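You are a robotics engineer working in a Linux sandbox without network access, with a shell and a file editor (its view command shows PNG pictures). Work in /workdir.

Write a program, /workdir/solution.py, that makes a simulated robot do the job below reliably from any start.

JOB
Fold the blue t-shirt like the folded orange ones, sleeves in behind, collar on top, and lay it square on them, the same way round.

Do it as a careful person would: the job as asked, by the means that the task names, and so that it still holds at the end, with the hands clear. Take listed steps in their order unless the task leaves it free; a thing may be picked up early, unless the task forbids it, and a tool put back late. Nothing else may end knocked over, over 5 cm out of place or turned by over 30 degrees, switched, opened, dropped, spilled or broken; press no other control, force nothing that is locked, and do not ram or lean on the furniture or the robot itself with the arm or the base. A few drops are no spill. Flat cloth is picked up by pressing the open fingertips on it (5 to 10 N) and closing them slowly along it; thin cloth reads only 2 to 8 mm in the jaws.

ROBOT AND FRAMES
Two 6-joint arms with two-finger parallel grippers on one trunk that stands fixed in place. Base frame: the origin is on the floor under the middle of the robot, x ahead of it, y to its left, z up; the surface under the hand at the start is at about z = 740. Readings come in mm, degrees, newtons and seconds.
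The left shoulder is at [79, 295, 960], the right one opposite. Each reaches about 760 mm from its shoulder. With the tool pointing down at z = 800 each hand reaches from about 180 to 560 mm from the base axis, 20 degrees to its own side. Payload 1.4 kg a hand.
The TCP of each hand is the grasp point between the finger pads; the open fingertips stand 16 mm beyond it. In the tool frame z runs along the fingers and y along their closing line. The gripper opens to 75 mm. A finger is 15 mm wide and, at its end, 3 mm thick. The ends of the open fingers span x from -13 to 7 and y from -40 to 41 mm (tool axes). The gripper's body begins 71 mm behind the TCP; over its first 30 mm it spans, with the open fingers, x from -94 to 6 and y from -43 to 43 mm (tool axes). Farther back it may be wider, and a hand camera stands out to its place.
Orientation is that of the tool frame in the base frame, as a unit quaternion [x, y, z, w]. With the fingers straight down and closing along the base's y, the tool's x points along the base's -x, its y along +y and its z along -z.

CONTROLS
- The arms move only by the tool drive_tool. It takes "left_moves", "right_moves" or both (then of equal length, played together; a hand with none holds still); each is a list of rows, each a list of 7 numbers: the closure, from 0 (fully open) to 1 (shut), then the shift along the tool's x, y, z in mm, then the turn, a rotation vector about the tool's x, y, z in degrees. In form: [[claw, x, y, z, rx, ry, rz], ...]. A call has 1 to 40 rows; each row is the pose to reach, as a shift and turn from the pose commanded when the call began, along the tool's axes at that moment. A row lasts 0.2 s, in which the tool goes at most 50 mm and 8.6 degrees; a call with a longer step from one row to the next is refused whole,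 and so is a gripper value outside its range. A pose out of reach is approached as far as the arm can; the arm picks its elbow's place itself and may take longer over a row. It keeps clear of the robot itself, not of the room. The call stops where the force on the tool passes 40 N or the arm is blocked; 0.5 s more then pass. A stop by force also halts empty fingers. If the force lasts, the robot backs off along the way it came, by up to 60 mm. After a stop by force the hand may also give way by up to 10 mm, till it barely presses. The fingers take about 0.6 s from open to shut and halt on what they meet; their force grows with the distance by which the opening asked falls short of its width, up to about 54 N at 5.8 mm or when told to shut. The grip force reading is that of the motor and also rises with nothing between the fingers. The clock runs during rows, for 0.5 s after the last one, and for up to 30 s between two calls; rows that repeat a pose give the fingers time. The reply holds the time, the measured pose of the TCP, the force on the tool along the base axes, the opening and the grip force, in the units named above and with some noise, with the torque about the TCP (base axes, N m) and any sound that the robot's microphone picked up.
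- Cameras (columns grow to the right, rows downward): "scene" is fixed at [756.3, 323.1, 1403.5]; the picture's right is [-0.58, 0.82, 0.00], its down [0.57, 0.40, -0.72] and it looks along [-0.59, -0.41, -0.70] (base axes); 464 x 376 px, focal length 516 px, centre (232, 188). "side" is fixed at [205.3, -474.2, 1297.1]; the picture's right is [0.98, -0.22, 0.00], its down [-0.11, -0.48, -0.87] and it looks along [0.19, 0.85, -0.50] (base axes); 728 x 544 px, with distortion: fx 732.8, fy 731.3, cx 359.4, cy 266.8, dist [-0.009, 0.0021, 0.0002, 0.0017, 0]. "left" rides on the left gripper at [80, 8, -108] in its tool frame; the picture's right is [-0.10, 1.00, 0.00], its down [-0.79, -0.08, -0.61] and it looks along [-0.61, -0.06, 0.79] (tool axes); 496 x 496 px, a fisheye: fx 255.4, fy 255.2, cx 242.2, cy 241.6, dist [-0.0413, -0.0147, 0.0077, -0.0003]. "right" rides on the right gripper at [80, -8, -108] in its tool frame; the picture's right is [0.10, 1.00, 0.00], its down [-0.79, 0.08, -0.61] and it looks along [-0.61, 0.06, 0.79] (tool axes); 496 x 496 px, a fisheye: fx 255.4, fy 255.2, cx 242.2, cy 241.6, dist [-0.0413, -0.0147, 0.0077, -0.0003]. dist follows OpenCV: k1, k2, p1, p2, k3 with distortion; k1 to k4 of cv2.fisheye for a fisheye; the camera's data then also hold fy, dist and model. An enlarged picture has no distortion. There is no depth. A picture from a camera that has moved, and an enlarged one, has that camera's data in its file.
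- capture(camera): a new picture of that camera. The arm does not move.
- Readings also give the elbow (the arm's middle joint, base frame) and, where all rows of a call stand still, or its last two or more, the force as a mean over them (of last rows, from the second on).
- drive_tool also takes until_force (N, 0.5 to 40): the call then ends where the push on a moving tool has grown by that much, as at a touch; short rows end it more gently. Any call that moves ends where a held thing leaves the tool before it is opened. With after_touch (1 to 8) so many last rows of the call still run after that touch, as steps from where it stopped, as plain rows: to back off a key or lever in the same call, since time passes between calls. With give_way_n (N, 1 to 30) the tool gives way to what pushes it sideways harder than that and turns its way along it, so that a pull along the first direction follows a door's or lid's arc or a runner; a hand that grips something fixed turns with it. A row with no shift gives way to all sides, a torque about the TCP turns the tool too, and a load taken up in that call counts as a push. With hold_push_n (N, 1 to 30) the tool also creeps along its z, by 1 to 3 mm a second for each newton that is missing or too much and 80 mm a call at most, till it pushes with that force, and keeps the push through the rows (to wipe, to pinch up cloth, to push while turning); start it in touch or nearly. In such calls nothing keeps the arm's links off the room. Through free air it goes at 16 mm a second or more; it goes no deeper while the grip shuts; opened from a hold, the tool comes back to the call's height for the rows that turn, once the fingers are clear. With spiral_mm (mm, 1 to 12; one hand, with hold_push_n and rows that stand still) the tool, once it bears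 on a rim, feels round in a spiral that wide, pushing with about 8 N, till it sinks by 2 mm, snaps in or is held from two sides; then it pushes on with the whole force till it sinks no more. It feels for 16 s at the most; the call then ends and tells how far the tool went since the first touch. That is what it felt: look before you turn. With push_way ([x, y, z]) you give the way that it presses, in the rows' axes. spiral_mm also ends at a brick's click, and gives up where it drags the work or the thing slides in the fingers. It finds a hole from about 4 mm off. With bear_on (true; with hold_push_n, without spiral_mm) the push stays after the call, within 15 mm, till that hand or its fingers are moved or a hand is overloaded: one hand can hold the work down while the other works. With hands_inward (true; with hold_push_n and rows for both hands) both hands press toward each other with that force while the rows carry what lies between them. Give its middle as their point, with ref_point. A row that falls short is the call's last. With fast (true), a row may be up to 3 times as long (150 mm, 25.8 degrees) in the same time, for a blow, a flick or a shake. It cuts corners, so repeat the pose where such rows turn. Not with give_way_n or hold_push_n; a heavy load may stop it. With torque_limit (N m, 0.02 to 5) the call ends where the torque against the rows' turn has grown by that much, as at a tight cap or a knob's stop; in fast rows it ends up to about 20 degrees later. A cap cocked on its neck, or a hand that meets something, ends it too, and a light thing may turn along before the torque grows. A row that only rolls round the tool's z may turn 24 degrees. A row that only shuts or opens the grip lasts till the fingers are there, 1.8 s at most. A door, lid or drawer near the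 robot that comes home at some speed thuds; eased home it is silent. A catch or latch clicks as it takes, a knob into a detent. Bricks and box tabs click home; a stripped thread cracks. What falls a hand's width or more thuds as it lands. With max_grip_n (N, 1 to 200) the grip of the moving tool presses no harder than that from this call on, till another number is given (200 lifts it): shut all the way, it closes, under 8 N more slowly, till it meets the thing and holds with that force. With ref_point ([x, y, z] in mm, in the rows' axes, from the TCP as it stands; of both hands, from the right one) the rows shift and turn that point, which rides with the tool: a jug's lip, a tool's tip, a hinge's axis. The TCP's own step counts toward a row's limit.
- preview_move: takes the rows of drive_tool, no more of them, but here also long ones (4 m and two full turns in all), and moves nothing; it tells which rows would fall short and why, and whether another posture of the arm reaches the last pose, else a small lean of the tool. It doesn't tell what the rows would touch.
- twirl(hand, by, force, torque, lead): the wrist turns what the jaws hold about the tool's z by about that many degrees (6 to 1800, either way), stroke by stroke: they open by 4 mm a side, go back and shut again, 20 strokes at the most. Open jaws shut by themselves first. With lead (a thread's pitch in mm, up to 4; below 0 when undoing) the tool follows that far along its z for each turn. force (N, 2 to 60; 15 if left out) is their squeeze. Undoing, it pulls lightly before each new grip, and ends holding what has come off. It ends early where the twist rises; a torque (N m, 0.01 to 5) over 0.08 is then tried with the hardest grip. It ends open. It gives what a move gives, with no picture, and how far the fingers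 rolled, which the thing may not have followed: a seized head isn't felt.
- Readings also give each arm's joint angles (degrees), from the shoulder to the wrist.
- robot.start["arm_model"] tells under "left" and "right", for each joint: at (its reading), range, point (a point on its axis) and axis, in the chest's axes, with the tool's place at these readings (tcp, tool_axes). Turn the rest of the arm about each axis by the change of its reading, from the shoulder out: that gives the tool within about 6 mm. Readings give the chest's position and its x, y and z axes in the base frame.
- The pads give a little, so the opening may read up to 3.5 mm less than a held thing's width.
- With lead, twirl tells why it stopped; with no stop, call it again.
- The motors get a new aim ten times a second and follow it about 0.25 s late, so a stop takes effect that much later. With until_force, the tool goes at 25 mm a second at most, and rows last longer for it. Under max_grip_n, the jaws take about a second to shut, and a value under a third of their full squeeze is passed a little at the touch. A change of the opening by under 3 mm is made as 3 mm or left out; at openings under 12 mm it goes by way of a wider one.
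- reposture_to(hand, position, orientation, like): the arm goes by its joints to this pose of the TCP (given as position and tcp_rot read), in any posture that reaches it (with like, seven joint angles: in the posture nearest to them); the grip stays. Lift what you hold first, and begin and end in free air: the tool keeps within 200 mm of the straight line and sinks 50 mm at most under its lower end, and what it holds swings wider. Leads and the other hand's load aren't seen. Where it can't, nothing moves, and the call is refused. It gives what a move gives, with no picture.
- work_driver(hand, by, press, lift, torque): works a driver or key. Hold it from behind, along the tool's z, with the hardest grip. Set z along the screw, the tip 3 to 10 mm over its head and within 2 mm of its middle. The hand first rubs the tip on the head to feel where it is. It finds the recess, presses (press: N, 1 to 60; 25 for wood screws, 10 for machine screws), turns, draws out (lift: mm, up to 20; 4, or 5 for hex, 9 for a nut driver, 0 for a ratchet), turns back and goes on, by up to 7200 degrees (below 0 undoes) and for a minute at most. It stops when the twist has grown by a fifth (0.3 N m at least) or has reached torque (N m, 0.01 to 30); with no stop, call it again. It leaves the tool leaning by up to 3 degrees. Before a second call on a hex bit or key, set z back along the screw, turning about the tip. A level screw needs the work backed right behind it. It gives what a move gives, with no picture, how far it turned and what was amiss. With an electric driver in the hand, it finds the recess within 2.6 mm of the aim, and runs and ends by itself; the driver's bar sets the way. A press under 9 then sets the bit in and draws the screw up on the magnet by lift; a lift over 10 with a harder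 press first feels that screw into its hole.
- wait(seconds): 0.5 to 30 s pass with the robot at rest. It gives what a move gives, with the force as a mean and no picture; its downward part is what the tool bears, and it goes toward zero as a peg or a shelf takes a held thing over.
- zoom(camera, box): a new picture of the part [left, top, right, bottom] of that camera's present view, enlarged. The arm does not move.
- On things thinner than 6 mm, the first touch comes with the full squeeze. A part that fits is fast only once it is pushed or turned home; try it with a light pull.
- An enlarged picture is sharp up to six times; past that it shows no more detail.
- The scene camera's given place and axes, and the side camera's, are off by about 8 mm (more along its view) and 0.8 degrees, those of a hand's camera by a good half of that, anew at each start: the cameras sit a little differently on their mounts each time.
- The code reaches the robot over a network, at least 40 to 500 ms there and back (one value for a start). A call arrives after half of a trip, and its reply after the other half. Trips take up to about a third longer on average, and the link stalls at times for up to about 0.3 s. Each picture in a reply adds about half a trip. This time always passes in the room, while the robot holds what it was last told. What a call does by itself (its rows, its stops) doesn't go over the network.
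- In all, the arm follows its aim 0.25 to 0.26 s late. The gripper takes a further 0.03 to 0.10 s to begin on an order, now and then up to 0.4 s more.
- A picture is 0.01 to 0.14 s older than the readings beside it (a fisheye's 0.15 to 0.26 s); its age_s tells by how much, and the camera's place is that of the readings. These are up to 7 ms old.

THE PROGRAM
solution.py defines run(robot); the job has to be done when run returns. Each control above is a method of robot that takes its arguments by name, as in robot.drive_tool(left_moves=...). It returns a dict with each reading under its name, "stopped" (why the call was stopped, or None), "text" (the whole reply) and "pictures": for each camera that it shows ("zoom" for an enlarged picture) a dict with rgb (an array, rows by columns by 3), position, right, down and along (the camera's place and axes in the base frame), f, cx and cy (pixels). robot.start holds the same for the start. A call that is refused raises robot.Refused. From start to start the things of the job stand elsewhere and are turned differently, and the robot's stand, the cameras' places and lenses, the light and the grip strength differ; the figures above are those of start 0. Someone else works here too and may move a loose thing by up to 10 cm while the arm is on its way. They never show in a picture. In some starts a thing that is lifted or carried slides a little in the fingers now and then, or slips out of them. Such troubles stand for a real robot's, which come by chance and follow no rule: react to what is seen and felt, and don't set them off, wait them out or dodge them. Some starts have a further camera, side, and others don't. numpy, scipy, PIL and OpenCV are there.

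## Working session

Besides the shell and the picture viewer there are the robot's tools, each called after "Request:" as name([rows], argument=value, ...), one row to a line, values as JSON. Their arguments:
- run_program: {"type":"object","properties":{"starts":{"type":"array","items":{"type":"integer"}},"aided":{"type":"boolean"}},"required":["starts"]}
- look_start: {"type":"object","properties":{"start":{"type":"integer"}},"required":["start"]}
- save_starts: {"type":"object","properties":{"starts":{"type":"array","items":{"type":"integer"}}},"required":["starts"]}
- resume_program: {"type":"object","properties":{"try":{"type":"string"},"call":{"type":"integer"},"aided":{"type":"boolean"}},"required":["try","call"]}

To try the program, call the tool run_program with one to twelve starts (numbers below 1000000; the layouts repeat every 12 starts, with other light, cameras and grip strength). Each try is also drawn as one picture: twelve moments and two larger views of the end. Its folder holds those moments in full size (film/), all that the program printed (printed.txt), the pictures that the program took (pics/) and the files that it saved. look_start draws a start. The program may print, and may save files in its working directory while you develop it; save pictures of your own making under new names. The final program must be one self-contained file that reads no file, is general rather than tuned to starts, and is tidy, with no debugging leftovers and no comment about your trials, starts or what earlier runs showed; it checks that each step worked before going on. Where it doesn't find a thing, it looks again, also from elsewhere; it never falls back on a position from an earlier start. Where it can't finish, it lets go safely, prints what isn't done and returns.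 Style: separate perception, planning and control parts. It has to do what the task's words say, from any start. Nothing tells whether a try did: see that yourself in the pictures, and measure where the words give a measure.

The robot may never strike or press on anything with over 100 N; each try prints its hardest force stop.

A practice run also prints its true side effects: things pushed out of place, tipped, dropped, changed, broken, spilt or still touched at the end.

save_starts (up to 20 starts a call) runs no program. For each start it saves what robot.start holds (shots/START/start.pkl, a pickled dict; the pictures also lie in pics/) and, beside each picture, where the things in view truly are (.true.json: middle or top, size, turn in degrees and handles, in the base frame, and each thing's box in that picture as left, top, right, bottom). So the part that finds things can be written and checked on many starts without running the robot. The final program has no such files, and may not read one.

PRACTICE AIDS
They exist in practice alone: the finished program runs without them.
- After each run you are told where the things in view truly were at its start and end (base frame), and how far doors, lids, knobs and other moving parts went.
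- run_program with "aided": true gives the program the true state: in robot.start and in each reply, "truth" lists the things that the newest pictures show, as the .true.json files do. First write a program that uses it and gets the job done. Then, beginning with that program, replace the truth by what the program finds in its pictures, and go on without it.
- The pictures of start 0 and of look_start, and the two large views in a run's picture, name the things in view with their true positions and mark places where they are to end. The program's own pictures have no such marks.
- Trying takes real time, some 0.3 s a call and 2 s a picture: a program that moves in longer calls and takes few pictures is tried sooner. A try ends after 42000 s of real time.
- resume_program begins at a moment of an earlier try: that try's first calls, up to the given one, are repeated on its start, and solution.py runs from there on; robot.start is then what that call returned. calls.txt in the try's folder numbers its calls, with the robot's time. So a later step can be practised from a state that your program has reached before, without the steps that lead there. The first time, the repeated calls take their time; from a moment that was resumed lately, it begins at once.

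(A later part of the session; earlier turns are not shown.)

```bash
cd /workdir; cat src/f_steps.py
```

```text
# ======================================================================================
# Planning: where to take hold of the shirt, and where to lay it
# ======================================================================================

# Distances of the two long folds from the shirt's middle. They are made narrow, as they spread while the shirt hangs.
HEM_FOLD, TOP_FOLD = 101.0, 95.0
FOLD_CREEP = np.array([6.0, 1.0])  # as a rule, a fold that is laid down comes to lie so far inside its pinches
SEAM, SLEEVE = 153.0, 200.0  # distances of other lines by which the shirt hangs straight
WING_HANG = 240.0  # how far it then hangs below its middle
HEM_HANG = 455.0  # how far it hangs from the corners of its hem
INSET = 20.0  # of a pinch from the cloth's edge
SIDE_INSET = 34.0  # of the pinches across the strip: they have to take the sides that are folded in
ACROSS_GAP = 120.0  # what that leaves between the hands
STACKING_COST = 1.5  # at most, for the pile to count as within reach of both hands
RETURN_COST = 4.0  # at most, for its way home to count as open
CROWDING_COST = 3.0  # at most, for it to count as out of the way
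TOWING_COST = 10.0  # of a strip that has to be drawn to where both hands reach its middle
BRINK_COST = 5.0  # of letting go of a corner beyond the table's edge
TURNABOUT_COST = 3.0  # of a shirt that has to be hung by its hem to get its collar to the other side


@dataclass
class Hold:
    """Two spots by which to hang the shirt, one for each hand."""
    kind: str
    cost: float = 0.0
    spots: np.ndarray = None
    closings: tuple = None
    upright: float = 0.0  # how surely the first spot is on the hem and the second above it; negative the other way round
    hang: float = 440.0
    body: np.ndarray = None  # in a lengthwise hold, the way from the held line to the shirt's middle
    collar: str = None  # the hand at that end, if laying the shirt down makes the first long fold

    @property
    def lengthwise(self):
        return self.kind in ("seam", "fold")

    @property
    def width(self):
        return NARROW if self.lengthwise else WIDE

    @property
    def stroke(self):
        return 0.0 if self.kind == "hem" else STROKE

    @property
    def leeway(self):
        """By how much the lay's travel may fall short, and one end of the shirt press deeper on the shelf than the other."""
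        return {"fold": (20.0, np.inf), "hem": (25.0, 18.0)}.get(self.kind, (55.0, 40.0))

    @property
    def yaw_limit(self):
        """How far the hands may turn from the way their arms point, so as to follow the shirt."""
        return 105 if self.lengthwise else np.interp(norm(self.spots[0] - self.spots[1]), [150, 250], [25, 50])

    def trail(self, face_up):
        """Whether the shirt is to trail ahead of the hands (1) or toward the robot (-1), from where they have more room."""
        if self.lengthwise:
            return np.sign(self.body @ heading(Span.between(*self.spots).angle)) * (1 if face_up else -1)
        return -1 if self.kind == "hem" else 1

    @property
    def upper_hand(self):
        return "right" if self.upright > 0 else "left"

    def swapped(self):
        return replace(self, spots=self.spots[::-1], closings=self.closings[::-1], upright=-self.upright)


def along_line(kind, cost, ends, out, body):
    """The hold at the ends of a line from the hem to the top edge, which lies `out` from the shirt's middle."""
    way = unit(ends[1] - ends[0])
    return Hold(kind, cost, ends + np.outer([INSET, -INSET], way), (bearing(way) + 90,) * 2, 1.0, WING_HANG + out, body)


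def lengthwise_holds(lie, creep):
    """Along a fold line or a side seam: hung from these, the rest of the shirt falls straight. A shirt that has to
    be turned over is held near its seam, since what is outside the hands falls over its front."""
    fold = (HEM_FOLD + creep[0], TOP_FOLD + creep[1])
    lines = [("seam", side, hem, top) for side in (1, -1) for hem in (fold[0], SEAM, max(lie.hem_corner(side) - INSET, 60))
             for top in (fold[1], SEAM, SLEEVE)]
    for kind, side, hem, top in lines + [("fold", side, *fold) for side in (1, -1) if lie.survey.face_up]:
        ends, misses = lie.line(side * hem, side * top)
        if norm(ends[1] - ends[0]) > 280:
            cost = 0.0 if kind == "fold" else 1.8 if top < SEAM else 1.5 * lie.survey.face_up + 0.7 * (top == SLEEVE)
            cost += abs(top - hem) / 120 + (np.maximum(misses - 8, 0) / [12 if kind == "fold" else 45, 18]).sum()
            cost += 4.5 * (1 - lie.wing(side)) + max(650 - lie.trust, 0) / 150
            yield along_line(kind, cost, ends, (hem + 3 * top) / 4, -side * lie.spread.across)


def flank_holds(survey, laid):
    """A shirt that was laid down by its hem lies narrow, with its side seams running on from where it was held. Its
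    shoulders may be too near to be pinched at their very edge."""
    doubt = np.interp(survey.area, [105e3, 125e3], [1.5, 0.0])
    for (end, other), inward, short in itertools.product((laid.ends, laid.ends[::-1]), (0.0, 25.0), (0.0, 20.0, 45.0, 70.0)):
        way = unit(400 * laid.trail + inward * unit(other - end))
        ends = end + (survey.shape.stretch(end, way) - [0, short])[:, None] * way
        if norm(ends[1] - ends[0]) > 280:
            cost = 1.5 + doubt + inward / 50 + short / 50 + max(370 - norm(ends[1] - ends[0]), 0) / 40
            yield along_line("seam", cost, ends, SEAM, unit(other - end))


def corner_hold(kind, cost, corners, upright=0.0):
    return Hold(kind, cost, np.array([corner.tip + 26 * corner.inward for corner in corners]),
                tuple(bearing(corner.inward) + 90 for corner in corners), upright)


def hem_holds(survey, laid):
    """By both corners of the hem: from there all of the shirt falls open. A corner that was held may only look like one."""
    for corners in itertools.permutations(survey.corners(), 2):
        doubt = hem_doubt(survey, *corners)
        if laid:
            doubt += (1.5 if laid.kind == "outline" else 0.5) * sum(laid.depth(corner.tip) < 90 for corner in corners)
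        if doubt < 8:
            yield replace(corner_hold("hem", 2.6 + doubt / 3 + max(doubt - 4, 0) / 3, corners), hang=HEM_HANG)


def corner_worths(corners, laid):
    """How likely each corner of the outline is one of the shirt's own: it is sharp and thin, or it hung lowest."""
    worths = np.clip((np.array([corner.sharpness for corner in corners]) - 50) / 90, 0, 1)
    if laid:
        tips = np.array([corner.tip for corner in corners])
        for end, thickness in zip(laid.ends, laid.thicknesses):
            worths += (norm(tips - end) < 80) * np.interp(thickness, [4.0, 6.0], [0.2, -0.3])
        worths = np.maximum(worths, 1.3 * (laid.depth(tips) / max(laid.depth(tips).max(), 120)) ** 4)
    return worths


def corner_roles(lie, laid, tips):
    """How surely each tip is a corner of the hem, how surely a sleeve, and on which side of the shirt it is. Hung by
    its diagonal between hands wide apart, the shirt has one sleeve lowest, and far from the other."""
    depths = laid.depth(tips) if laid and laid.kind == "outline" and laid.gap > 415 else 0 * tips[:, 0]
    if depths.max() > 150 and lie.spread.score < 560:
        sides = (tips - np.mean(laid.ends, 0)) @ left_of(laid.trail)
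        sleeves = (depths == depths.max()) | (laid.times_held(tips) > 0) & (sides * sides[depths.argmax()] < 0)
        return 0 * depths, 1.0 * sleeves, sides
    own = lie.spread.own(tips)
    hems, sleeves = (lie.known * np.clip(1.4 - norm(np.c_[abs(own[:, 0]), own[:, 1]] - point) / reach, 0, 1)
                     for point, reach in ((HEM_CORNER, 80), (SLEEVE_TIP, 130)))
    return hems, sleeves, own[:, 0]


def outline_holds(lie, laid):
    """By two corners of the outline with little cloth beyond their line; best are a corner of the hem and the tip of
    the sleeve above it, or both sleeves."""
    corners, cloth = lie.survey.corners(), lie.survey.grid.points[lie.survey.mask][::9]
    tips, worths = np.array([corner.tip for corner in corners]), corner_worths(corners, laid)
    hems, sleeves, sides = corner_roles(lie, laid, tips)
    by_sleeves = np.interp(lie.survey.area, [112e3, 124e3], [-0.5, 0.8])
    for i, j in itertools.combinations(np.argsort(sleeves - hems), 2):
        apart, one_side = norm(tips[i] - tips[j]), sides[i] * sides[j] > 0
        beyond = 0.5 - abs(np.mean((cloth - tips[i]) @ left_of(tips[j] - tips[i]) > 0) - 0.5)
        cost = (np.interp(apart, [130, 230, 330, 400, 600], [9.5, 8.0, 7.0, 7.0, 7.4]) - worths[i] - worths[j]
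                + (-1.2 if one_side else 1.2) * hems[i] * sleeves[j]
                + np.interp(sleeves[i] * sleeves[j], [0, 1], [3 * beyond, by_sleeves]))
        if apart > 130:
            yield corner_hold("outline", cost, (corners[i], corners[j]), one_side * hems[i] * sleeves[j])


def possible_holds(lie, laid, creep):
    """All holds. Those along the edge that was held last cost more, as it has not been shaken out, and so do those
    at a spot that has been held time after time."""
    holds = [*outline_holds(lie, laid), *hem_holds(lie.survey, laid)]
    if laid and lie.survey.area > 105e3 and laid.kind == "hem":
        holds += flank_holds(lie.survey, laid)
    elif lie.known:
        holds += lengthwise_holds(lie, creep)
    if not laid:
        return holds
    return [replace(hold, cost=hold.cost + 1.8 * (laid.depth(hold.spots).max() < 90)
                    + 0.3 * np.square(np.maximum(laid.times_held(hold.spots) - 1, 0)).sum()) for hold in holds]


def second_fold(lie, tolerance):
    """How far out the first long fold has come to lie, and the spots and the way to the body for the second one.
    Nothing of that where the shirt does not lie well, and no second fold if the first is too far off."""
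    if not (lie.known and lie.survey.face_up):
        return np.zeros(2), None
    side, heights = max((1, -1), key=lie.wing), np.linspace(40, 400, 10)
    edge = np.array([lie.survey.shape.stretch(lie.spread.on_table((0, v)), -side * lie.spread.across)[1] for v in heights])
    weights = np.where(lie.survey.borne(lie.spread.on_table(np.c_[-side * edge, heights])), 1.0, 0.1)
    line = np.polyfit(heights, edge, 1, w=weights)
    off = np.polyval(line, [0, top_edge(TOP_FOLD)]) - [HEM_FOLD, TOP_FOLD]
    ends, misses = lie.line(*side * ([HEM_FOLD, TOP_FOLD] - off))
    flaws = [max(weights * abs(edge - np.polyval(line, heights))) / 14, lie.panel_flaw(-side * 75, side * 115) / 18,
             misses.max() / 22, (1 - lie.wing(side)) / 0.35, (PRINT_AREA - lie.survey.print_area) / 1800]
    print('flaws', np.round(flaws, 2), *np.round(off))  # DEV
    if max(flaws) > tolerance:
        return np.zeros(2), None
    spots = ends + np.outer([INSET, -INSET], unit(ends[1] - ends[0]))
    return off, (spots, -side * lie.spread.across) if max(abs(off) / [26, 17]) < tolerance else None


def cross_section(survey, box, along):
    """The span from edge to edge of the garment, `along` from its box's middle."""
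    right, left = np.median([survey.shape.stretch(box.point(along + step, 0), left_of(box.along)) for step in (0, 15, 30)], 0)
    return Span(box.point(along, (right + left) / 2), box.angle, left - right)


def across_pinch(space, span, scoop=False):
    """The cost and the poses of pinching there, the hands facing each other and a little ahead. To scoop up a fold,
    they slide onto it."""
    spots, sides = [span.place(hand) for hand in HANDS], np.array([1.0, -1.0])
    if space.calibration.table.outside(spots).max() > -20:
        return np.inf, None
    if scoop:
        return space.together(spots, span.angle + 15 * sides, 10, span.angle - 75 * sides, GRIP * heading(span.angle), (20, 20))
    return space.together(spots, span.angle + 5 * sides, 15, tilts=(20, 20))


def across_pinches(space, span, scoop=False):
    """The poses that pinch there, and then those that pinch a little off, with more room between the arms."""
    for ahead, wider in ((0, 0), (0, 8), (7, 15), (0 if scoop else -10, 15), (14, 15), (14, 25)):
        _, poses = across_pinch(space, span.moved(ahead, wider), scoop)
        if poses:
            yield poses


@functools.lru_cache(None)
def across_cost(calibration, x, y, up):
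    return across_pinch(Space(calibration), Span(np.array([x, y]), up, ACROSS_GAP - 8))[0]


def halving_toes(held):
    """Hung by its middle, the strip flares toward the collar. A skew pinch narrows one half and widens the other."""
    return np.interp(held.skews, [-10, 0, 20], [32, 24, 18])


def stacking_toes(held, chest):
    """Hung by its fold, the shirt flares beyond the width that it had at its chest; here a skew pinch narrows both halves."""
    return np.clip(np.interp(chest, [190, 240], [27, 43]) - held.skews, 0, 30)


def overreach(spans, ahead):
    """The cost of holding cloth aloft so far ahead of the spans: a stretched arm cannot turn its fingers inward."""
    return sum(np.maximum(norm(spans.place(hand, ahead) - shoulder(hand)[:2]) - 660, 0) / 55 for hand in HANDS) ** 2


def brushing(spans, twist):
    """The cost of the shirt hanging against the shelf at these spans; if it does so at one end only, that end folds under."""
    cloth = replace(spans, gap=max(spans.gap + 40, 400))
    left, right, middle = (np.maximum(10 - SHELF.outside(place), 0) for place in (*map(cloth.place, HANDS), spans.middle))
    return (middle / 60) ** 2 + ((left - right) / twist) ** 2


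def swept(spans, trail, hang):
    """The part of the table that the cloth and the fingers pass over in a lay."""
    return Rectangle(spans.moved(trail * (hang / 2 - 35)).middle, spans.angle, hang + 70, max(spans.gap, 0.85 * hang) + 50)


def trailed(way, pull, distance, box):
    """Which way a garment's edge leads once it has been drawn so far in the direction `pull`."""
    arm = box.length / 2 - GRIP / 2
    pivot = arm + (box.length ** 2 + box.width ** 2) / (13 * arm)
    return pull + 2 * np.degrees(np.arctan(np.tan(np.radians(wrap(way - pull)) / 2) * np.exp(-distance / pivot)))


@dataclass
class Lay:
    """Where the hands end when they lay the cloth, and how far ahead of that they begin."""
    span: Span
    travel: float
    cost: float


@dataclass
class Tow:
    """One hand's pinch on an edge, and the stops through which it draws it."""
    hand: str
    pose: np.ndarray
    stops: list


class Planner:
    """Chooses poses and places so that each step is in reach and leaves the next one in reach."""

    def __init__(self, space, pile_home=None, balked=()):
        self.space, self.table, self.pile_home = space, space.calibration.table, pile_home
        self.one_push, self.two_pushes, self.one_drag = (
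            PileMover(space.calibration, [replace(pusher, cost=pusher.cost + balked.count(pusher)) for pusher in pushers], depth)
            for pushers, depth in ((PUSHERS, 1), (PUSHERS, 2), (DRAGGERS, 1)))
        self.reach = functools.partial(holding_reach, bare_space(space.calibration))
        self.reach_past_pile = functools.partial(holding_reach, Space(space.calibration, space.pile))
< truncated lines 286-366 >
...    return Lay(spans.pick(index), travels[index], cost)

    def _pinch_cost(self, span, play):
        """The cost of both hands pinching at this span, with some room for the cloth lying a little elsewhere."""
        return np.mean([min(self.space.together([span.place(hand, off) for hand in HANDS], [span.angle] * 2, play)[0], 12)
                        for off in (-18, 18)])

    def spreading(self, lie, holds, start):
        """The best of these holds that is in reach, the poses that pinch it, and its lay."""
        holds = [either for hold in holds for either in (hold, hold.swapped())]
        costs = [hold.cost + self.handicap(hold) for hold in holds]
        plan = functools.lru_cache(None)(lambda i: self._hanging(holds[i], lie.survey.face_up, start))
        index, cost = cheapest(costs, lambda i: plan(i)[0] / 5, 400) if holds else (0, np.inf)
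        return plan(index)[1] if cost < np.inf else None

    def _hanging(self, hold, face_up, start):
        """The effort of taking this hold and of laying the shirt down from it, and the plan for that."""
        span, play = Span.between(*hold.spots), {"fold": 20, "seam": 40}.get(hold.kind, 60)
        if abs(wrap(span.angle)) > 125 or not self.space.together(hold.spots, hold.closings, play)[1]:
            return np.inf, None
        hold = replace(hold, collar=hold.upper_hand if hold.kind == "fold" else None)
        lay = self.lay(hold, max(span.gap + 15, 290 if hold.kind == "hem" else 400), hold.trail(face_up))
        turn = wrap(lay.span.angle - span.angle)
        wishes = [outward(hand, lay.span.place(hand, min(lay.travel / 2, 0))) for hand in HANDS]
        if hold.lengthwise:
            wishes = [wish + wrap(lay.span.angle + 90 - wish, 180) for wish in wishes]
        effort, poses = self.space.together(hold.spots, hold.closings, play, np.array(wishes) - turn)
        if not poses:
            return np.inf, None
        if hold.collar:
            effort += 3 * np.clip(lay.cost - min(self.fold_costs[self.collar_hand]) - 1, 0, 4)
        elif hold.lengthwise and face_up and not self.handicap(hold):
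            effort += min((hold.hang + 25 - abs(lay.travel)) / 40, 2.2) ** 2
        yaws = [limited_yaw(hand, lay.span.place(hand), poses[hand][YAW] + turn, 130) - lay.span.angle for hand in HANDS]
        for wrung, low_limit in enumerate((105, 40) if hold.kind == "seam" else (105,)):
            lay.span = replace(lay.span, yaws=yaws, limit=hold.yaw_limit, low_limit=low_limit)
            route = Route(self.space, start)
            add_pinch(route, poses, hold.width)
            add_hanging(route, lay, hold.hang + 70)
            add_spreading(route, lay, hold)
            if route.possible():
                return effort + abs(turn) / 90 + 2 * wrung, (hold, poses, lay)
        return np.inf, None

    def widened(self, lay, hold, gap, start):
        """The lay anew for a shirt that has been pulled out to `gap`; a slacker one if the arms have no room for that."""
        for slack, (share, low_limit) in itertools.product((0, 20, 50), ((1, 105), (1, 40), (0.5, 40))):
            found = self.lay(hold, gap - slack, np.sign(lay.travel))
            found.span = replace(found.span, yaws=lay.span.yaws, limit=share * hold.yaw_limit, low_limit=low_limit)
            route = Route(self.space, start)
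            add_spreading(route, found, hold)
            if route.possible():
                break
        return found

    def fetching(self, survey):
        """The hand that best reaches a corner of the outline, and its pose there."""
        options = [(cost - corner.sharpness / 60, hand, pose) for corner in survey.corners() for hand in HANDS
                   for stance in [self.space.stance(hand, corner.tip + 32 * corner.inward, bearing(corner.inward) + 90, 60)]
                   for cost, pose in zip(stance.costs[:1], stance.poses)]
        if not options:
            raise Unreachable("the shirt is out of reach")
        return min(options, key=lambda option: option[0])[1:]

    def tucking(self, spots, body):
        """The poses that pinch the second long fold, and which way of their span the body lies."""
        ways = [self.space.together(spots[order] + GRIP * body, [bearing(body)] * 2, 20, slide=GRIP * body)
                for order in ([0, 1], [1, 0]) if abs(wrap(Span.between(*spots[order]).angle)) < 110]
        _, poses = min(ways, key=lambda way: way[0])
        if not poses:
            raise Unreachable("the second long fold is out of reach")
        return poses, np.sign(body @ heading(Span.held_by(poses).angle))

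    def halving_cost(self, middle, up):
        """The cost of pinching across a strip at `middle`, with some room for it lying a little elsewhere."""
        def cost(place):
            return across_cost(self.space.calibration, *15 * np.round(place / 15), 5 * round(wrap(up) / 5))

        if cost(middle) == np.inf:
            return np.inf
        return np.mean([min(cost(middle + 15 * heading(up + turn)), 10) for turn in (0, 90, 180, 270)])

    def halving(self, span, width, start):
        """The poses that pinch across the strip at this span, and its lay; nothing if that is out of reach."""
        for poses in across_pinches(self.space, span):
            lay = self.packet_lay(Span.held_by(poses), width)
            route = Route(self.space, start)
            add_pinch(route, poses, WIDE)
            add_halving(route, lay)
            if route.possible():
                return poses, lay
        return None

    def packet_lay(self, held, width):
        """Where to lay the shirt that hangs by its middle, so that both hands can take it to the pile from there."""
        spans = self._spans(held.gap + TAUT, np.arange(-100.0, 101, 5), 20)
        spans = replace(spans, yaws=held.yaws, tilts=held.tilts, toes=halving_toes(held))
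        yaws = dict(zip(HANDS, held.yaws))
        costs, travels = self._lay_costs(Hold("middle", hang=HALF_HANG), spans, 1, lambda hand, place: [
            natural_yaw(hand, place, spans.angle + yaws[hand], spans.limit)])
        for hand in HANDS:
            off = wrap(spans.angle + yaws[hand] - outward(hand, spans.place(hand)))
            costs += (np.maximum(abs(off) - spans.limit, 0) / 25) ** 2 + 14 * overhang(self.table, spans.place(hand, -NARROW), 28)
        costs += overreach(spans, travels)
        packets = Rectangle(spans.moved(HALF_HANG - FOLDED_LENGTH / 2).middle, spans.angle, FOLDED_LENGTH, width)
        costs += 5 * overhang(self.table, packets.corners(), 0).sum(0)
        near = np.nonzero(costs < costs.min() + 8)[0]
        folds = spans.pick(near)
        crowded = Space(self.space.calibration, replace(self.berth, length=self.berth.length + 40, width=self.berth.width + 40))
        costs = (costs[near] + np.minimum(self._inward_cost(folds, 0, 10, -GRIP - 15), 8)
                 + (wrap(folds.angle - self.berth.angle) / 60) ** 2 + crowding(packets.pick(near), self.berth, 50))

        def tightness(index):
            span = folds.pick(index)
            poses = np.array(list(span.poses(self.space, 15).values()))
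            pickups = [across_pinch(crowded, span.moved(*off), scoop=True)[0] for off in ((-12, -TAUT), (-32, 15))]
            return max(8 - self.space.margins(poses).min(), 0) ** 2 / 16 + np.minimum(pickups, 12).mean()

        index, cost = cheapest(costs, tightness, 400)
        return Lay(folds.pick(index), travels[near[index]], cost)

    def _hitch_cost(self, hand, hitch, way):
        return np.maximum(*(self.reach(hand, 0).cost(hitch + out * heading(way), way + 90, way - 90) for out in (0, GRIP)))

    def _inward_cost(self, spans, height, *aheads):
        """The cost of both hands standing at the spans, and ahead of them, with their fingers sloping toward each other."""
        return sum(np.max([self.reach(hand, height).cost(spans.place(hand, ahead), spans.angle - 90 * SIDE[hand],
                                                   spans.angle - 70 * SIDE[hand]) for ahead in aheads], 0) for hand in HANDS)

    def stacking_cost(self, piles):
        """The cost of laying the folded shirt on a pile that stands there."""
        spans = Span(piles.point(FOLDED_LENGTH / 2 - HALF_HANG, 0), piles.angle, ACROSS_GAP + TAUT)
        return np.sqrt(overreach(spans, HALF_HANG)) + np.minimum(
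            self._inward_cost(spans, PILE_HEIGHT + 15, 0, -NARROW)
            + self._inward_cost(spans, PILE_HEIGHT + HALF_HANG + 25, HALF_HANG + 5), 5)

    def _return_cost(self, pile, movers):
        """Nothing if one of these movers brings the pile home with ease, even from a little farther off."""
        pile, cost = replace(pile, centre=pile.centre + 12 * unit(pile.centre - self.pile_home.centre)), np.inf
        for mover in movers:
            cost = cost if cost < 8 else min(cost, mover.homing(pile, self.pile_home)[0])
        return 0.6 * max(cost - 4, 0)

    def _shoves(self, goal_cost, garment, way_back):
        """The pushes that leave the bare pile well placed, and where one of the movers `way_back` can bring it home from."""
        plans = [mover.plan(self.space.pile, goal_cost, garment, lambda end: self._return_cost(end, way_back))
                 for mover in (self.two_pushes, self.one_drag)]
        return min(plans, key=lambda plan: plan[0])[1]

    def clearing(self, garment):
        """The pushes that take the pile from where the shirt is best spread, if it is much in the way."""
        free = Planner(Space(self.space.calibration)).home
        if self.home.cost < free.cost + CROWDING_COST:
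            return []
        return self._shoves(lambda piles: 4 * np.sqrt(crowding(piles, swept(free.span, 1, free.travel + 90), 10)), garment,
                            (self.one_drag, self.one_push))

    def berthing(self, garment):
        """The pushes to where both hands reach over the pile, even if it ends a little off."""
        def cost(piles):
            return 2 * sum(self.stacking_cost(replace(piles, centre=piles.point(8, 8 * side), angle=piles.angle + 5 * side))
                           for side in (1, -1))

        pile, way_back = self.space.pile, (self.one_push, self.two_pushes)
        if self.stacking_cost(pile) < STACKING_COST and self._return_cost(pile, way_back) < RETURN_COST:
            return []
        return self._shoves(cost, garment, way_back)

    def squaring(self, slip, garment):
        """A push against the side on which the pile's upper shirt stands out by `slip`, in the pile's axes, if one is
        in reach. That shirt slides back before the lower one is touched."""
        pile = self.space.pile
        slip = np.where(abs(slip) == abs(slip).max(), slip, 0)

        def cost(piles):
            return 9 * norm(piles.centre - pile.point(*-1.3 * slip)) / norm(slip) + (wrap(piles.angle - pile.angle) / 2) ** 2

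        return self.one_push.plan(pile, cost, garment)[1]

    def homing(self, garment):
        """The pushes that bring the pile home. With no garment beside it, the shirt lies on it, and it is not dragged."""
        movers = (self.two_pushes, self.one_drag) if garment else (self.two_pushes,)
        return min((mover.homing(self.space.pile, self.pile_home, garment) for mover in movers), key=lambda plan: plan[0])[1]

    def berth(self):
        """Where the pile will stand once both hands reach over it; the far end of their reach is left for the shirt."""
        pile, spans = self.space.pile, self._spans(0.0, np.arange(-60.0, 61, 15), 20)
        packets = Rectangle(spans.middle, spans.angle, pile.length + 40, pile.width + 40)
        costs = (self.stacking_cost(packets) + 2 * overhang(self.table, packets.corners(), -15).sum(0) + crowding(packets, pile)
                 - norm(packets.centre - pile.centre) / 300)
        shoves = self.berthing(packets.pick(costs.argmin()))
        return shoves[-1].goal if shoves else self.space.pile

    def stacking(self, fold):
        """The poses that pinch the folded shirt at this fold."""
        poses = next(across_pinches(self.space, fold, scoop=True), None)
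        if not poses:
            raise Unreachable("the folded shirt is out of reach")
        return poses

    def pile_lay(self, packet, held):
        """The lay that brings the shirt, pinched at this span, square onto the pile; and how far it hangs."""
        pile, along = self.space.pile, packet.local(held.middle)[0]
        span = replace(held, middle=pile.point(along + 5, 0), angle=pile.angle, floor=PILE_HEIGHT)
        hang = packet.length / 2 - along
        return Lay(span.moved(wider=TAUT), hang + 5, 0.0), hang

    def haul(self, garment, edges, next_cost):
        """The straight tow along the table, by one of these edges, that leaves the garment best for the next step."""
        options = []
        for turn in edges:
            box = leading_with(garment, turn)
            arm = box.length / 2 - GRIP
            hitch = box.point(arm, 0)
            off, distance = (a.ravel() for a in np.meshgrid(np.arange(-90.0, 91, 7.5), np.arange(30.0, 451, 30)))
            costs = distance / 300 + (off / 60) ** 2
            for share in (0.5, 1.0):
                end = hitch + share * distance[:, None] * heading(box.angle + off)
                way = trailed(box.angle, box.angle + off, share * distance, box)
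                moved = Rectangle(end - arm * heading(way), way, box.length, box.width)
                costs += crowding(moved, self.space.pile) / 2 + 2 * overhang(self.table, moved.corners(), 0).sum(0)
            costs += np.maximum(35 - self.space.pile.outside(end + 70 * heading(way)), 0) / 6
            for hand in HANDS:
                reach = (self._hitch_cost(hand, hitch[None], box.angle)
                         + self.reach(hand, 12).cost(end + 55 * heading(way), *(way + np.array([[60], [90], [120], [-60], [-90], [-120]]))))
                index, cost = cheapest(costs + reach, lambda i: next_cost(leading_with(moved.pick(i), -turn)))
                options.append((cost, hand, hitch, box.angle, off[index], distance[index], box))
        cost, hand, hitch, way, off, distance, box = min(options, key=lambda option: option[0])
        if cost == np.inf:
            raise Unreachable("the shirt cannot be drawn to where both hands reach it")
        return self._tow(hand, [(hitch + run * heading(way + off), 16.0, trailed(way, way + off, run, box))
                                for run in (distance + GRIP / 2) * np.array([0, 0.1, 0.4, 0.7, 1])])

    def _tow(self, hand, stops):
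        (hitch, _, way), (end, _, last_way) = stops[0], stops[-1]
        wish = outward(hand, (hitch + end) / 2) - wrap(last_way - way) / 2
        stance = self.space.stance(hand, hitch, way, 20, wish + wrap(way + 90 - wish, 180), -GRIP * heading(way))
        if not len(stance.costs):
            raise Unreachable("the edge of the shirt is out of reach")
        return Tow(hand, stance.poses[0], stops)
```

```bash
cd /workdir; cat src/e_legs.py src/g_control.py
```

```text
# ======================================================================================
# Planning: the legs of looking, pinching, carrying and letting go
# ======================================================================================

QUICK, BRISK, GENTLE, CREEP = 470.0, 235.0, 120.0, 47.0  # mm per second
WIDE, NARROW = 75.0, 55.0  # openings for pinching a corner and a fold
GRIP = NARROW / 2  # cloth that a pinch takes up on either side
STROKE = 35.0  # how far a hand that has let go strokes the held edge flat
CLEARANCE = 40.0  # between hanging cloth and the table
RUN_UP = 32.0  # how far from the pile a pushing hand comes down
DRAG_FRICTION = 0.4  # of the pile on the table
SHOVE_LAG, DRAG_LAG = 12.0, 20.0  # how far the pile trails the hand's aim
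TAUT = 10.0  # by so much the soft arms are told to spread beyond the cloth between them
FOLDED_LENGTH = 246.0
HALF_HANG = FOLDED_LENGTH - WIDE / 2
SWEEP = [(25, -15, 80, 85, 90, 0), (5, -10, 85, 80, 70, 35), (10, 30, 60, 72, 90, -35), (-10, 15, 95, 55, 110, 0),
         (-60, -14, 85, 85, 90, -15), (35, 5, 85, 78, 100, 20)]  # joint angles from which to see the whole table


def survey_pose(hand, target):
    """High up and tipped so that the hand's camera has a clear view of the table toward `target`."""
    turn = min(-SIDE[hand] * outward(hand, target), 34.0)
    return pose_at(hand, np.array([turn, -16.0, 85.0, 85.0, 90.0, 0.0]))


def parked(hand):
    """Out of the other arm's way."""
    return survey_pose(hand, shoulder(hand)[:2] + heading(15 * SIDE[hand]))


def overlook_pose(space, hand, target):
    """The pose from which the hand's camera sees all round `target` clear of the fingers, and most steeply."""
    way = outward(hand, target)
    radii, heights, tilts = (a.ravel() for a in np.meshgrid(np.arange(150, 620, 25), np.arange(180, 470, 40),
                                                            np.arange(0, 61, 10)))
    poses = sloping(hand, at_height(shoulder(hand)[:2] + radii[:, None] * heading(way), heights), way, tilts, 0)
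    (seat, lens), axes = space.calibration.mounts[hand], axes_of(poses)
    lenses = (poses[:, :3] + axes @ seat)[:, None]
    rays = at_height(Rectangle(target, way, 350, 350).corners(), PILE_HEIGHT) - lenses
    seen = rays @ axes @ lens
    down = np.degrees(np.arctan2(seen[..., 1], seen[..., 2]))
    at_shelf = lenses + rays * (SHELF_HIGH[2] - lenses[..., 2:]) / rays[..., 2:]
    behind_shelf = np.minimum(SHELF_HIGH - at_shelf, at_shelf - SHELF_LOW)[..., :2].min(-1)
    costs = (np.maximum(abs(down + 28) - 20, 0).max(1) + 10 * unit(rays.mean(1))[:, 2]
             + np.maximum(behind_shelf, 0).max(1) / 4 + np.maximum(6 - space.room(hand, poses)[0].min(-1), 0) ** 2)
    return poses[costs.argmin()]


@dataclass
class Span:
    """The line between the hands, or many such: its middle, the way it faces, its length and the hands' yaws on it."""
    middle: np.ndarray
    angle: float
    gap: float
    yaws: tuple = (0.0, 0.0)
    limit: float = 105.0  # how far a hand's yaw follows the line, from the way its arm points
    floor: float = 0.0  # the height of what lies under it
    tilts: tuple = (0.0, 0.0)  # of the hands, as they pinched
    toes: tuple = None  # of hands that face each other: by so much more they slope aloft, to keep the cloth from flaring
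    low_limit: float = 180.0  # a closer limit near the table, where the shelf may be in the way

    @classmethod
    def between(cls, left, right):
        return cls((left + right) / 2, bearing(left - right) - 90, norm(left - right))

    @classmethod
    def held_by(cls, poses):
        span = cls.between(*(poses[hand][:2] for hand in HANDS))
        return replace(span, yaws=tuple(poses[hand][YAW] - span.angle for hand in HANDS),
                       tilts=tuple(poses[hand][TILT] for hand in HANDS))

    @property
    def skews(self):
        """By how much each hand's fingers are turned from the line, their inner side ahead."""
        return wrap(np.add(self.yaws, 90), 180) * [1, -1]

    def place(self, hand, ahead=0.0):
        out = heading(self.angle)
        return self.middle + np.asarray(ahead)[..., None] * out + SIDE[hand] * self.gap / 2 * left_of(out)

    def moved(self, ahead=0.0, wider=0.0):
        return replace(self, middle=self.middle + ahead * heading(self.angle), gap=self.gap + wider)

    def pick(self, index):
        return replace(self, middle=self.middle[index], angle=self.angle[index])

    def poses(self, space, height):
        places, limit = [self.place(hand) for hand in HANDS], self.limit if height > 100 else min(self.limit, self.low_limit)
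        yaws = [natural_yaw(hand, place, self.angle + yaw, limit) for hand, place, yaw in zip(HANDS, places, self.yaws)]
        if self.toes is not None:
            toes = np.clip((height - 50) / 110, 0, 1) * np.sin(np.radians(self.yaws)) * self.toes * [-1, 1]
            return space.settle_both(places, self.floor + height, yaws, self.tilts + toes)
        return {hand: space.settle(hand, place, self.floor + height, yaw) for hand, place, yaw in zip(HANDS, places, yaws)}


def withdrawn(hand, pose, rise):
    """Higher by `rise`, and nearer to the shoulder if the arm is stretched."""
    out = pose[:2] - shoulder(hand)[:2]
    return pose + np.r_[-unit(out) * np.clip(norm(out) - 480, 0, rise), rise, 0, 0, 0]


def add_touch(route, poses, width, hover=100.0):
    """Down onto the cloth with open jaws, and press."""
    route.jaws(poses, width)
    route.move({hand: lifted(pose, hover) for hand, pose in poses.items()}, QUICK)
    route.move({hand: lifted(pose, 30) for hand, pose in poses.items()}, BRISK)
    route.move(poses, CREEP, exact=True)
    for share in (0.5, 1.0):
        route.jaws(poses, width, share * PINCH_FORCE)
        route.pause(1)


def add_pinch(route, poses, width, slide=(0.0, 0.0)):
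    """Press and shut, sliding by `slide` to end at the poses. A hand that the other arm reaches over comes in low."""
    slide = np.r_[slide, 0, 0, 0, 0]
    starts = {hand: pose - slide for hand, pose in poses.items()}
    if len(poses) > 1 and arms_gap(*(route.space.room(hand, starts[hand])[1] for hand in HANDS)) < 45:
        near, far = sorted(HANDS, key=lambda hand: poses[hand][0])
        aside = starts[near] + [-10, 120 * SIDE[near], 0, 0, 0, 0]
        route.jaws(HANDS, width)
        route.move({near: lifted(aside, 130), far: lifted(starts[far], 150)}, QUICK)
        route.move({near: lifted(aside, 60), far: lifted(starts[far], 90)}, BRISK)
        add_touch(route, starts, width, 45.0)
    else:
        add_touch(route, starts, width)
    for step in range(5):
        route.jaws(poses, width * (1 - step / 4), PINCH_FORCE + 0.5 * (step % 2))
        route.move({hand: pose + slide * min(step + 1, 4) / 4 for hand, pose in starts.items()}, exact=True)
    route.pause(1)
    route.jaws(poses, 0.0)


def add_second_bite(route, hands):
    """These jaws smooth out what they have pinched, press harder and shut again."""
    for share in (0.3, 0.6, 1.0, 1.0, 0.75, 0.5, 0.25, 0.0, 0.0):
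        route.jaws(HANDS, 0.0, FIRM_FORCE)
        route.jaws(hands, share * WIDE, FIRM_FORCE)
        route.pause(1)


def add_lift(route, height, wider=-4.0, toes=None):
    """Straight up with what both hands have pinched."""
    held = replace(Span.held_by({hand: route.end(hand) for hand in HANDS}), limit=180.0, toes=toes).moved(wider=wider)
    route.move({hand: placed(route.end(hand), held.place(hand), route.end(hand)[2] - TABLE_Z + 60) for hand in HANDS}, BRISK)
    route.move(held.poses(route.space, height), BRISK)


def add_carry(route, span, height, speed):
    """Bring what both hands have lifted to `span`, turning it on the way."""
    start, low = Span.held_by({hand: route.end(hand) for hand in HANDS}), route.end("left")[2] - TABLE_Z
    end = Span.held_by(span.poses(route.space, height))
    turn = wrap(end.angle - start.angle)
    rolls = np.add(end.yaws, end.angle) - np.add(start.yaws, start.angle) - turn
    for share in (0.25, 0.5, 0.75, 1.0):
        now = Span(start.middle + share * (span.middle - start.middle), start.angle + share * turn, span.gap,
                   start.yaws + share * rolls, 180.0, tilts=start.tilts + share * np.subtract(end.tilts, start.tilts),
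                   toes=None if span.toes is None else (0.0, 0.0))
        route.move(now.poses(route.space, low + (span.floor + height - low) * min(1.5 * share, 1)), speed)


def add_hanging(route, lay, height):
    """Lift the pinched shirt till it hangs free over the middle of its lay; returns the span there."""
    add_lift(route, 80)
    span = replace(lay.span.moved(0.45 * lay.travel), gap=route.gap)
    add_carry(route, span, height, QUICK)
    return span


def add_shakes(route, span, height, count=2):
    here = span.poses(route.space, height)
    for ahead in (55, -55) * count:
        route.move({hand: placed(here[hand], span.place(hand, ahead), height) for hand in HANDS}, 600.0)


def add_lay(route, span, travel, hang, rest, clearance=CLEARANCE, stroke=STROKE):
    """Let the hanging cloth's end touch down `travel` ahead of `span`, draw it out from there and let go."""
    way = np.sign(travel)
    route.move(span.moved(travel).poses(route.space, hang + clearance), 1.5 * BRISK)
    route.pause(2)
    for ahead, height, speed in ((travel, hang, 200), (travel - 80 * way, hang - 50, 200), (55 * way, 50, 215), (0, rest, GENTLE)):
        route.move(span.moved(ahead).poses(route.space, height), speed)
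    add_release(route, HANDS, -way * heading(span.angle), stroke)


def add_spreading(route, lay, hold):
    """Bring the hanging shirt to where its lay begins, and lay it out."""
    add_carry(route, lay.span.moved(lay.travel), hold.hang + CLEARANCE, 1.5 * BRISK)
    add_lay(route, lay.span, lay.travel, hold.hang, 8 if hold.lengthwise else 13, stroke=hold.stroke)


def add_tuck(route, span, way):
    """Raise the pinched fold toward the body, which lies `way` of it, till the wing hangs; then lay it on the wing."""
    for ahead, height, speed in ((23, 75, BRISK), (73, 140, BRISK), (154, 176, BRISK), (154, 176, 0), (154, 136, BRISK),
                                 (48, 48, 190), (-2, 10, GENTLE)):
        if speed:
            route.move(span.moved(way * ahead, 12).poses(route.space, height), speed)
        else:
            route.pause(2)
    add_release(route, HANDS, -way * heading(span.angle))


def add_halving(route, lay):
    """Lift the strip by its middle and lay it down doubled."""
    add_lift(route, HALF_HANG - 10, TAUT, lay.span.toes)
    add_carry(route, lay.span.moved(lay.travel), HALF_HANG + 30, BRISK)
    add_lay(route, lay.span, lay.travel, HALF_HANG, 15, 30)


def add_stacking(route, held, lay, hang):
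    """Peel the folded shirt off the table by its fold, and lay it on the pile, its collar first."""
    for ahead, height in ((15, 55), (70, 130), (130, hang - 15)):
        route.move(held.moved(ahead, TAUT).poses(route.space, height), BRISK)
    add_carry(route, lay.span.moved(lay.travel - 20), hang + 25, BRISK)
    add_lay(route, lay.span, lay.travel, hang, 15, 15)


def backed(pose):
    """The pose of a shoving hand before it meets the pile."""
    return pose + np.concatenate([RUN_UP * heading(pose[..., YAW]), 0 * pose[..., 2:]], -1)


def add_probe(route, hand, pose, width):
    """One hand comes down at the pose and presses there, while the other keeps out of the way."""
    route.jaws([hand], width)
    route.swing({hand: route.space.settle(hand, pose[:2], 130, pose[YAW]), OTHER[hand]: parked(OTHER[hand])}, QUICK)
    add_touch(route, {hand: pose}, width, 45.0)


def add_shove(route, hand, poses):
    """The fingers skim the table, push the pile's lowest shirt through the poses and draw back."""
    route.move({hand: backed(poses[0])}, CREEP, exact=True)
    for pose in poses:
        route.move({hand: pose}, 70.0, exact=True)
    route.pause(2)
    last = backed(poses[-1]) + [0, 0, 0, 0, 6, 0]
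    route.move({hand: lifted(last, 10)}, GENTLE)
    route.move({hand: route.space.settle(hand, last[:2], 130, last[YAW])}, BRISK)


def add_drag(route, hand, poses):
    """The open fingers press on the pile's top, so that its shirts stick together, and take it along through the poses.
    They cease to pull before they cease to press."""
    way = unit(poses[-1][:2] - poses[0][:2])
    add_probe(route, hand, poses[0], OPENING)
    for push, share in ((FIRM_FORCE, 0.0), (DRAG_FORCE, 0.0), (DRAG_FORCE, 0.0), (DRAG_FORCE, 0.5), (DRAG_FORCE, 1.0)):
        route.jaws([hand], OPENING, push, share * DRAG_FRICTION * push * way)
        route.pause(1)
    for pose in poses:
        route.move({hand: pose}, 70.0, exact=True)
    route.pause(2)
    route.jaws([hand], OPENING, DRAG_FORCE)
    route.shift([hand], np.r_[-0.8 * DRAG_LAG * way, 0], CREEP)
    for share in (1.0, 0.75, 0.5, 0.25, 0.0):
        route.jaws([hand], OPENING, share * DRAG_FORCE)
        route.pause(1)
    route.move({hand: withdrawn(hand, route.end(hand), 10)}, BRISK)
    route.shift([hand], [0, 0, 30], BRISK)
    route.move({hand: withdrawn(hand, route.end(hand), 70)}, BRISK)


def add_tow(route, hand, stops):
    """Draw the pinched edge through `stops`, each a place, a height and the way in which the edge then leads."""
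    yaw = route.end(hand)[YAW] - stops[0][2]
    for place, height, way in stops[1:]:
        route.move({hand: route.space.settle(hand, place, height, natural_yaw(hand, place, yaw + way, 105))}, 140.0)
    add_release(route, [hand], heading(stops[-1][2]))


def add_release(route, hands, away, stroke=STROKE, width=40.0):
    """Open so that the inner finger stays put, and stroke the held edge down with it."""
    for opening, slide in ((0.0, width / 4), (width / 2, width / 4), (width, 0.0)):
        route.jaws(hands, opening)
        route.shift(hands, np.r_[slide * away, 0])
    route.shift(hands, np.r_[stroke * away, 0], 2 * CREEP)
    route.shift(hands, [0, 0, 30], BRISK)
    route.move({hand: withdrawn(hand, route.end(hand), 60) for hand in hands}, 1.5 * BRISK)


def add_retreat(route, apart):
    """The empty hands rise clear of the table, each drawing so far to its own side."""
    starts = {hand: route.end(hand) for hand in HANDS}
    for height, aside in ((45, 0.0), (130, apart)):
        route.move({hand: placed(pose, pose[:2] + [0, aside * SIDE[hand]], max(height, pose[2] - TABLE_Z))
                    for hand, pose in starts.items()}, BRISK)


def add_plain_lay(route, lay):
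    """Both hands lay down what hangs from them, turned as suits their arms."""
    span = replace(lay.span, gap=route.gap, limit=0.0)
    add_carry(route, span.moved(0.6 * lay.travel), 470, BRISK)
    add_lay(route, span, lay.travel - 30, 420, 13)


def add_lowering(route, hand, span):
    """One hand, alone with the hanging shirt, draws it down along the span so that each hand can reach one end."""
    route.jaws([OTHER[hand]], OPENING)
    route.move({OTHER[hand]: parked(OTHER[hand])}, QUICK)
    far, near = span.place(OTHER[hand], 70), span.place(hand, 70)
    for place, height, speed in ((route.end(hand)[:2], 400, BRISK), (far, 470, BRISK), (far, 400, BRISK),
                                 (near + 40 * unit(far - near), 60, BRISK), (near, 25, GENTLE)):
        out = place - shoulder(hand)[:2]
        place = shoulder(hand)[:2] + unit(out) * np.clip(norm(out), 280, 590)
        route.move({hand: route.space.settle(hand, place, height, natural_yaw(hand, place, route.end(hand)[YAW], 30))}, speed)
    route.jaws([hand], OPENING)
    route.pause(2)
    route.move({hand: withdrawn(hand, route.end(hand), 100)}, BRISK)


# ======================================================================================
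# Control: the arms and their cameras
# ======================================================================================

MAX_ROWS, MAX_CALL_TURN, PLAIN_SHIFT, PLAIN_TURN = 40, 160.0, 49.5, 8.5
THICKEST = 30.0  # jaws that stand wider than this hold no cloth


class Stopped(Failure):
    """A move did not run to its end."""


class Arms:
    """Plays rows of true poses on the robot, and takes pictures with the hands' cameras."""

    def __init__(self, robot, calibration):
        self.robot, self.calibration = robot, calibration
        self.space = Space(calibration)
        self.reply = robot.start
        self.aims = [self._read_frame(hand) for hand in HANDS]
        self.take_bearings()

    def _read_frame(self, hand):
        return (np.array(self.reply[hand + "_position"], float),
                Rotation.from_quat(self.reply[hand + "_tcp_rot"]).as_matrix())

    def _read_joints(self, hand):
        return np.delete(np.array(self.reply[hand + "_joint angles"], float), 2)

    def pose(self, hand):
        return self.calibration.true_pose(hand, self._read_joints(hand))

    def opening(self, hand):
        return self.reply[hand + "_grip_width"]

    def holds_cloth(self, hand):
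        return 1.2 < self.opening(hand) < THICKEST

    def take_bearings(self):
        """Go on from where the hands truly are."""
        widths = np.array([min(self.opening(hand), OPENING) for hand in HANDS])
        self.row = Row(np.array([self.pose(hand) for hand in HANDS]), widths * (widths > THICKEST), np.zeros((2, 3)))

    def picture(self, hand, box=None):
        if box is None:
            data = self.robot.capture(camera=hand)["pictures"][hand]
        else:
            data = self.robot.zoom(camera=hand, box=box)["pictures"]["zoom"]
        return self.calibration.locate(Picture(hand, data, self._read_joints(hand)))

    @contextlib.contextmanager
    def route(self, rise=0.0):
        """A route from where the hands are, to be filled with legs; it is played, higher by `rise`, as the block ends."""
        route = Route(self.space, self.row)
        yield route
        self.play([replace(row, poses=lifted(row.poses, rise)) for row in route.rows()])

    def open_jaws(self):
        self.reply = self.robot.drive_tool(left_moves=[[0.0] * 7] * 3, right_moves=[[0.0] * 7] * 3)
        self.take_bearings()

    def _aims(self, row):
        """The TCP frames to command so that the soft arms truly stand and push as the row says."""
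        aims = []
        for hand, pose, push in zip(HANDS, row.poses, row.pushes):
            joints = joints_for(hand, pose)
            tip, axes = tool_frame(hand, self.calibration.readings_for(hand, joints) + yielding(hand, joints, push))
            aims.append((tip - FINGERTIP * axes[:, 2], axes))
        return aims

    def play(self, rows):
        while rows:
            moves, aims, fast = ([], []), self.aims, False
            for row in rows[:MAX_ROWS]:
                ahead = self._aims(row)
                turns = [turn_between(old[1], new[1]) for old, new in zip(self.aims, ahead)]
                if norm(np.array(turns)).max() > MAX_CALL_TURN:
                    break
                for i, (place, axes) in enumerate(ahead):
                    origin, frame = self.aims[i]
                    fast |= norm(place - aims[i][0]) > PLAIN_SHIFT or norm(turn_between(aims[i][1], axes)) > PLAIN_TURN
                    moves[i].append(np.r_[1 - row.widths[i] / OPENING, frame.T @ (place - origin), turns[i]].tolist())
                aims = ahead
            self._drive(moves, bool(fast), aims, rows[len(moves[0]) - 1])
            rows = rows[len(moves[0]):]

    def _drive(self, moves, fast, aims, last):
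        preview = self.robot.preview_move(left_moves=moves[0], right_moves=moves[1])["text"]
        if "fall short" in preview:
            raise Unreachable(preview)
        self.reply = self.robot.drive_tool(left_moves=moves[0], right_moves=moves[1], fast=fast)
        self.aims, self.row = aims, last
        if self.reply["stopped"] or "out of reach" in self.reply["text"]:
            self.aims = [self._read_frame(hand) for hand in HANDS]
            self.take_bearings()
            raise Stopped(self.reply["stopped"] or "a hand fell short")
```

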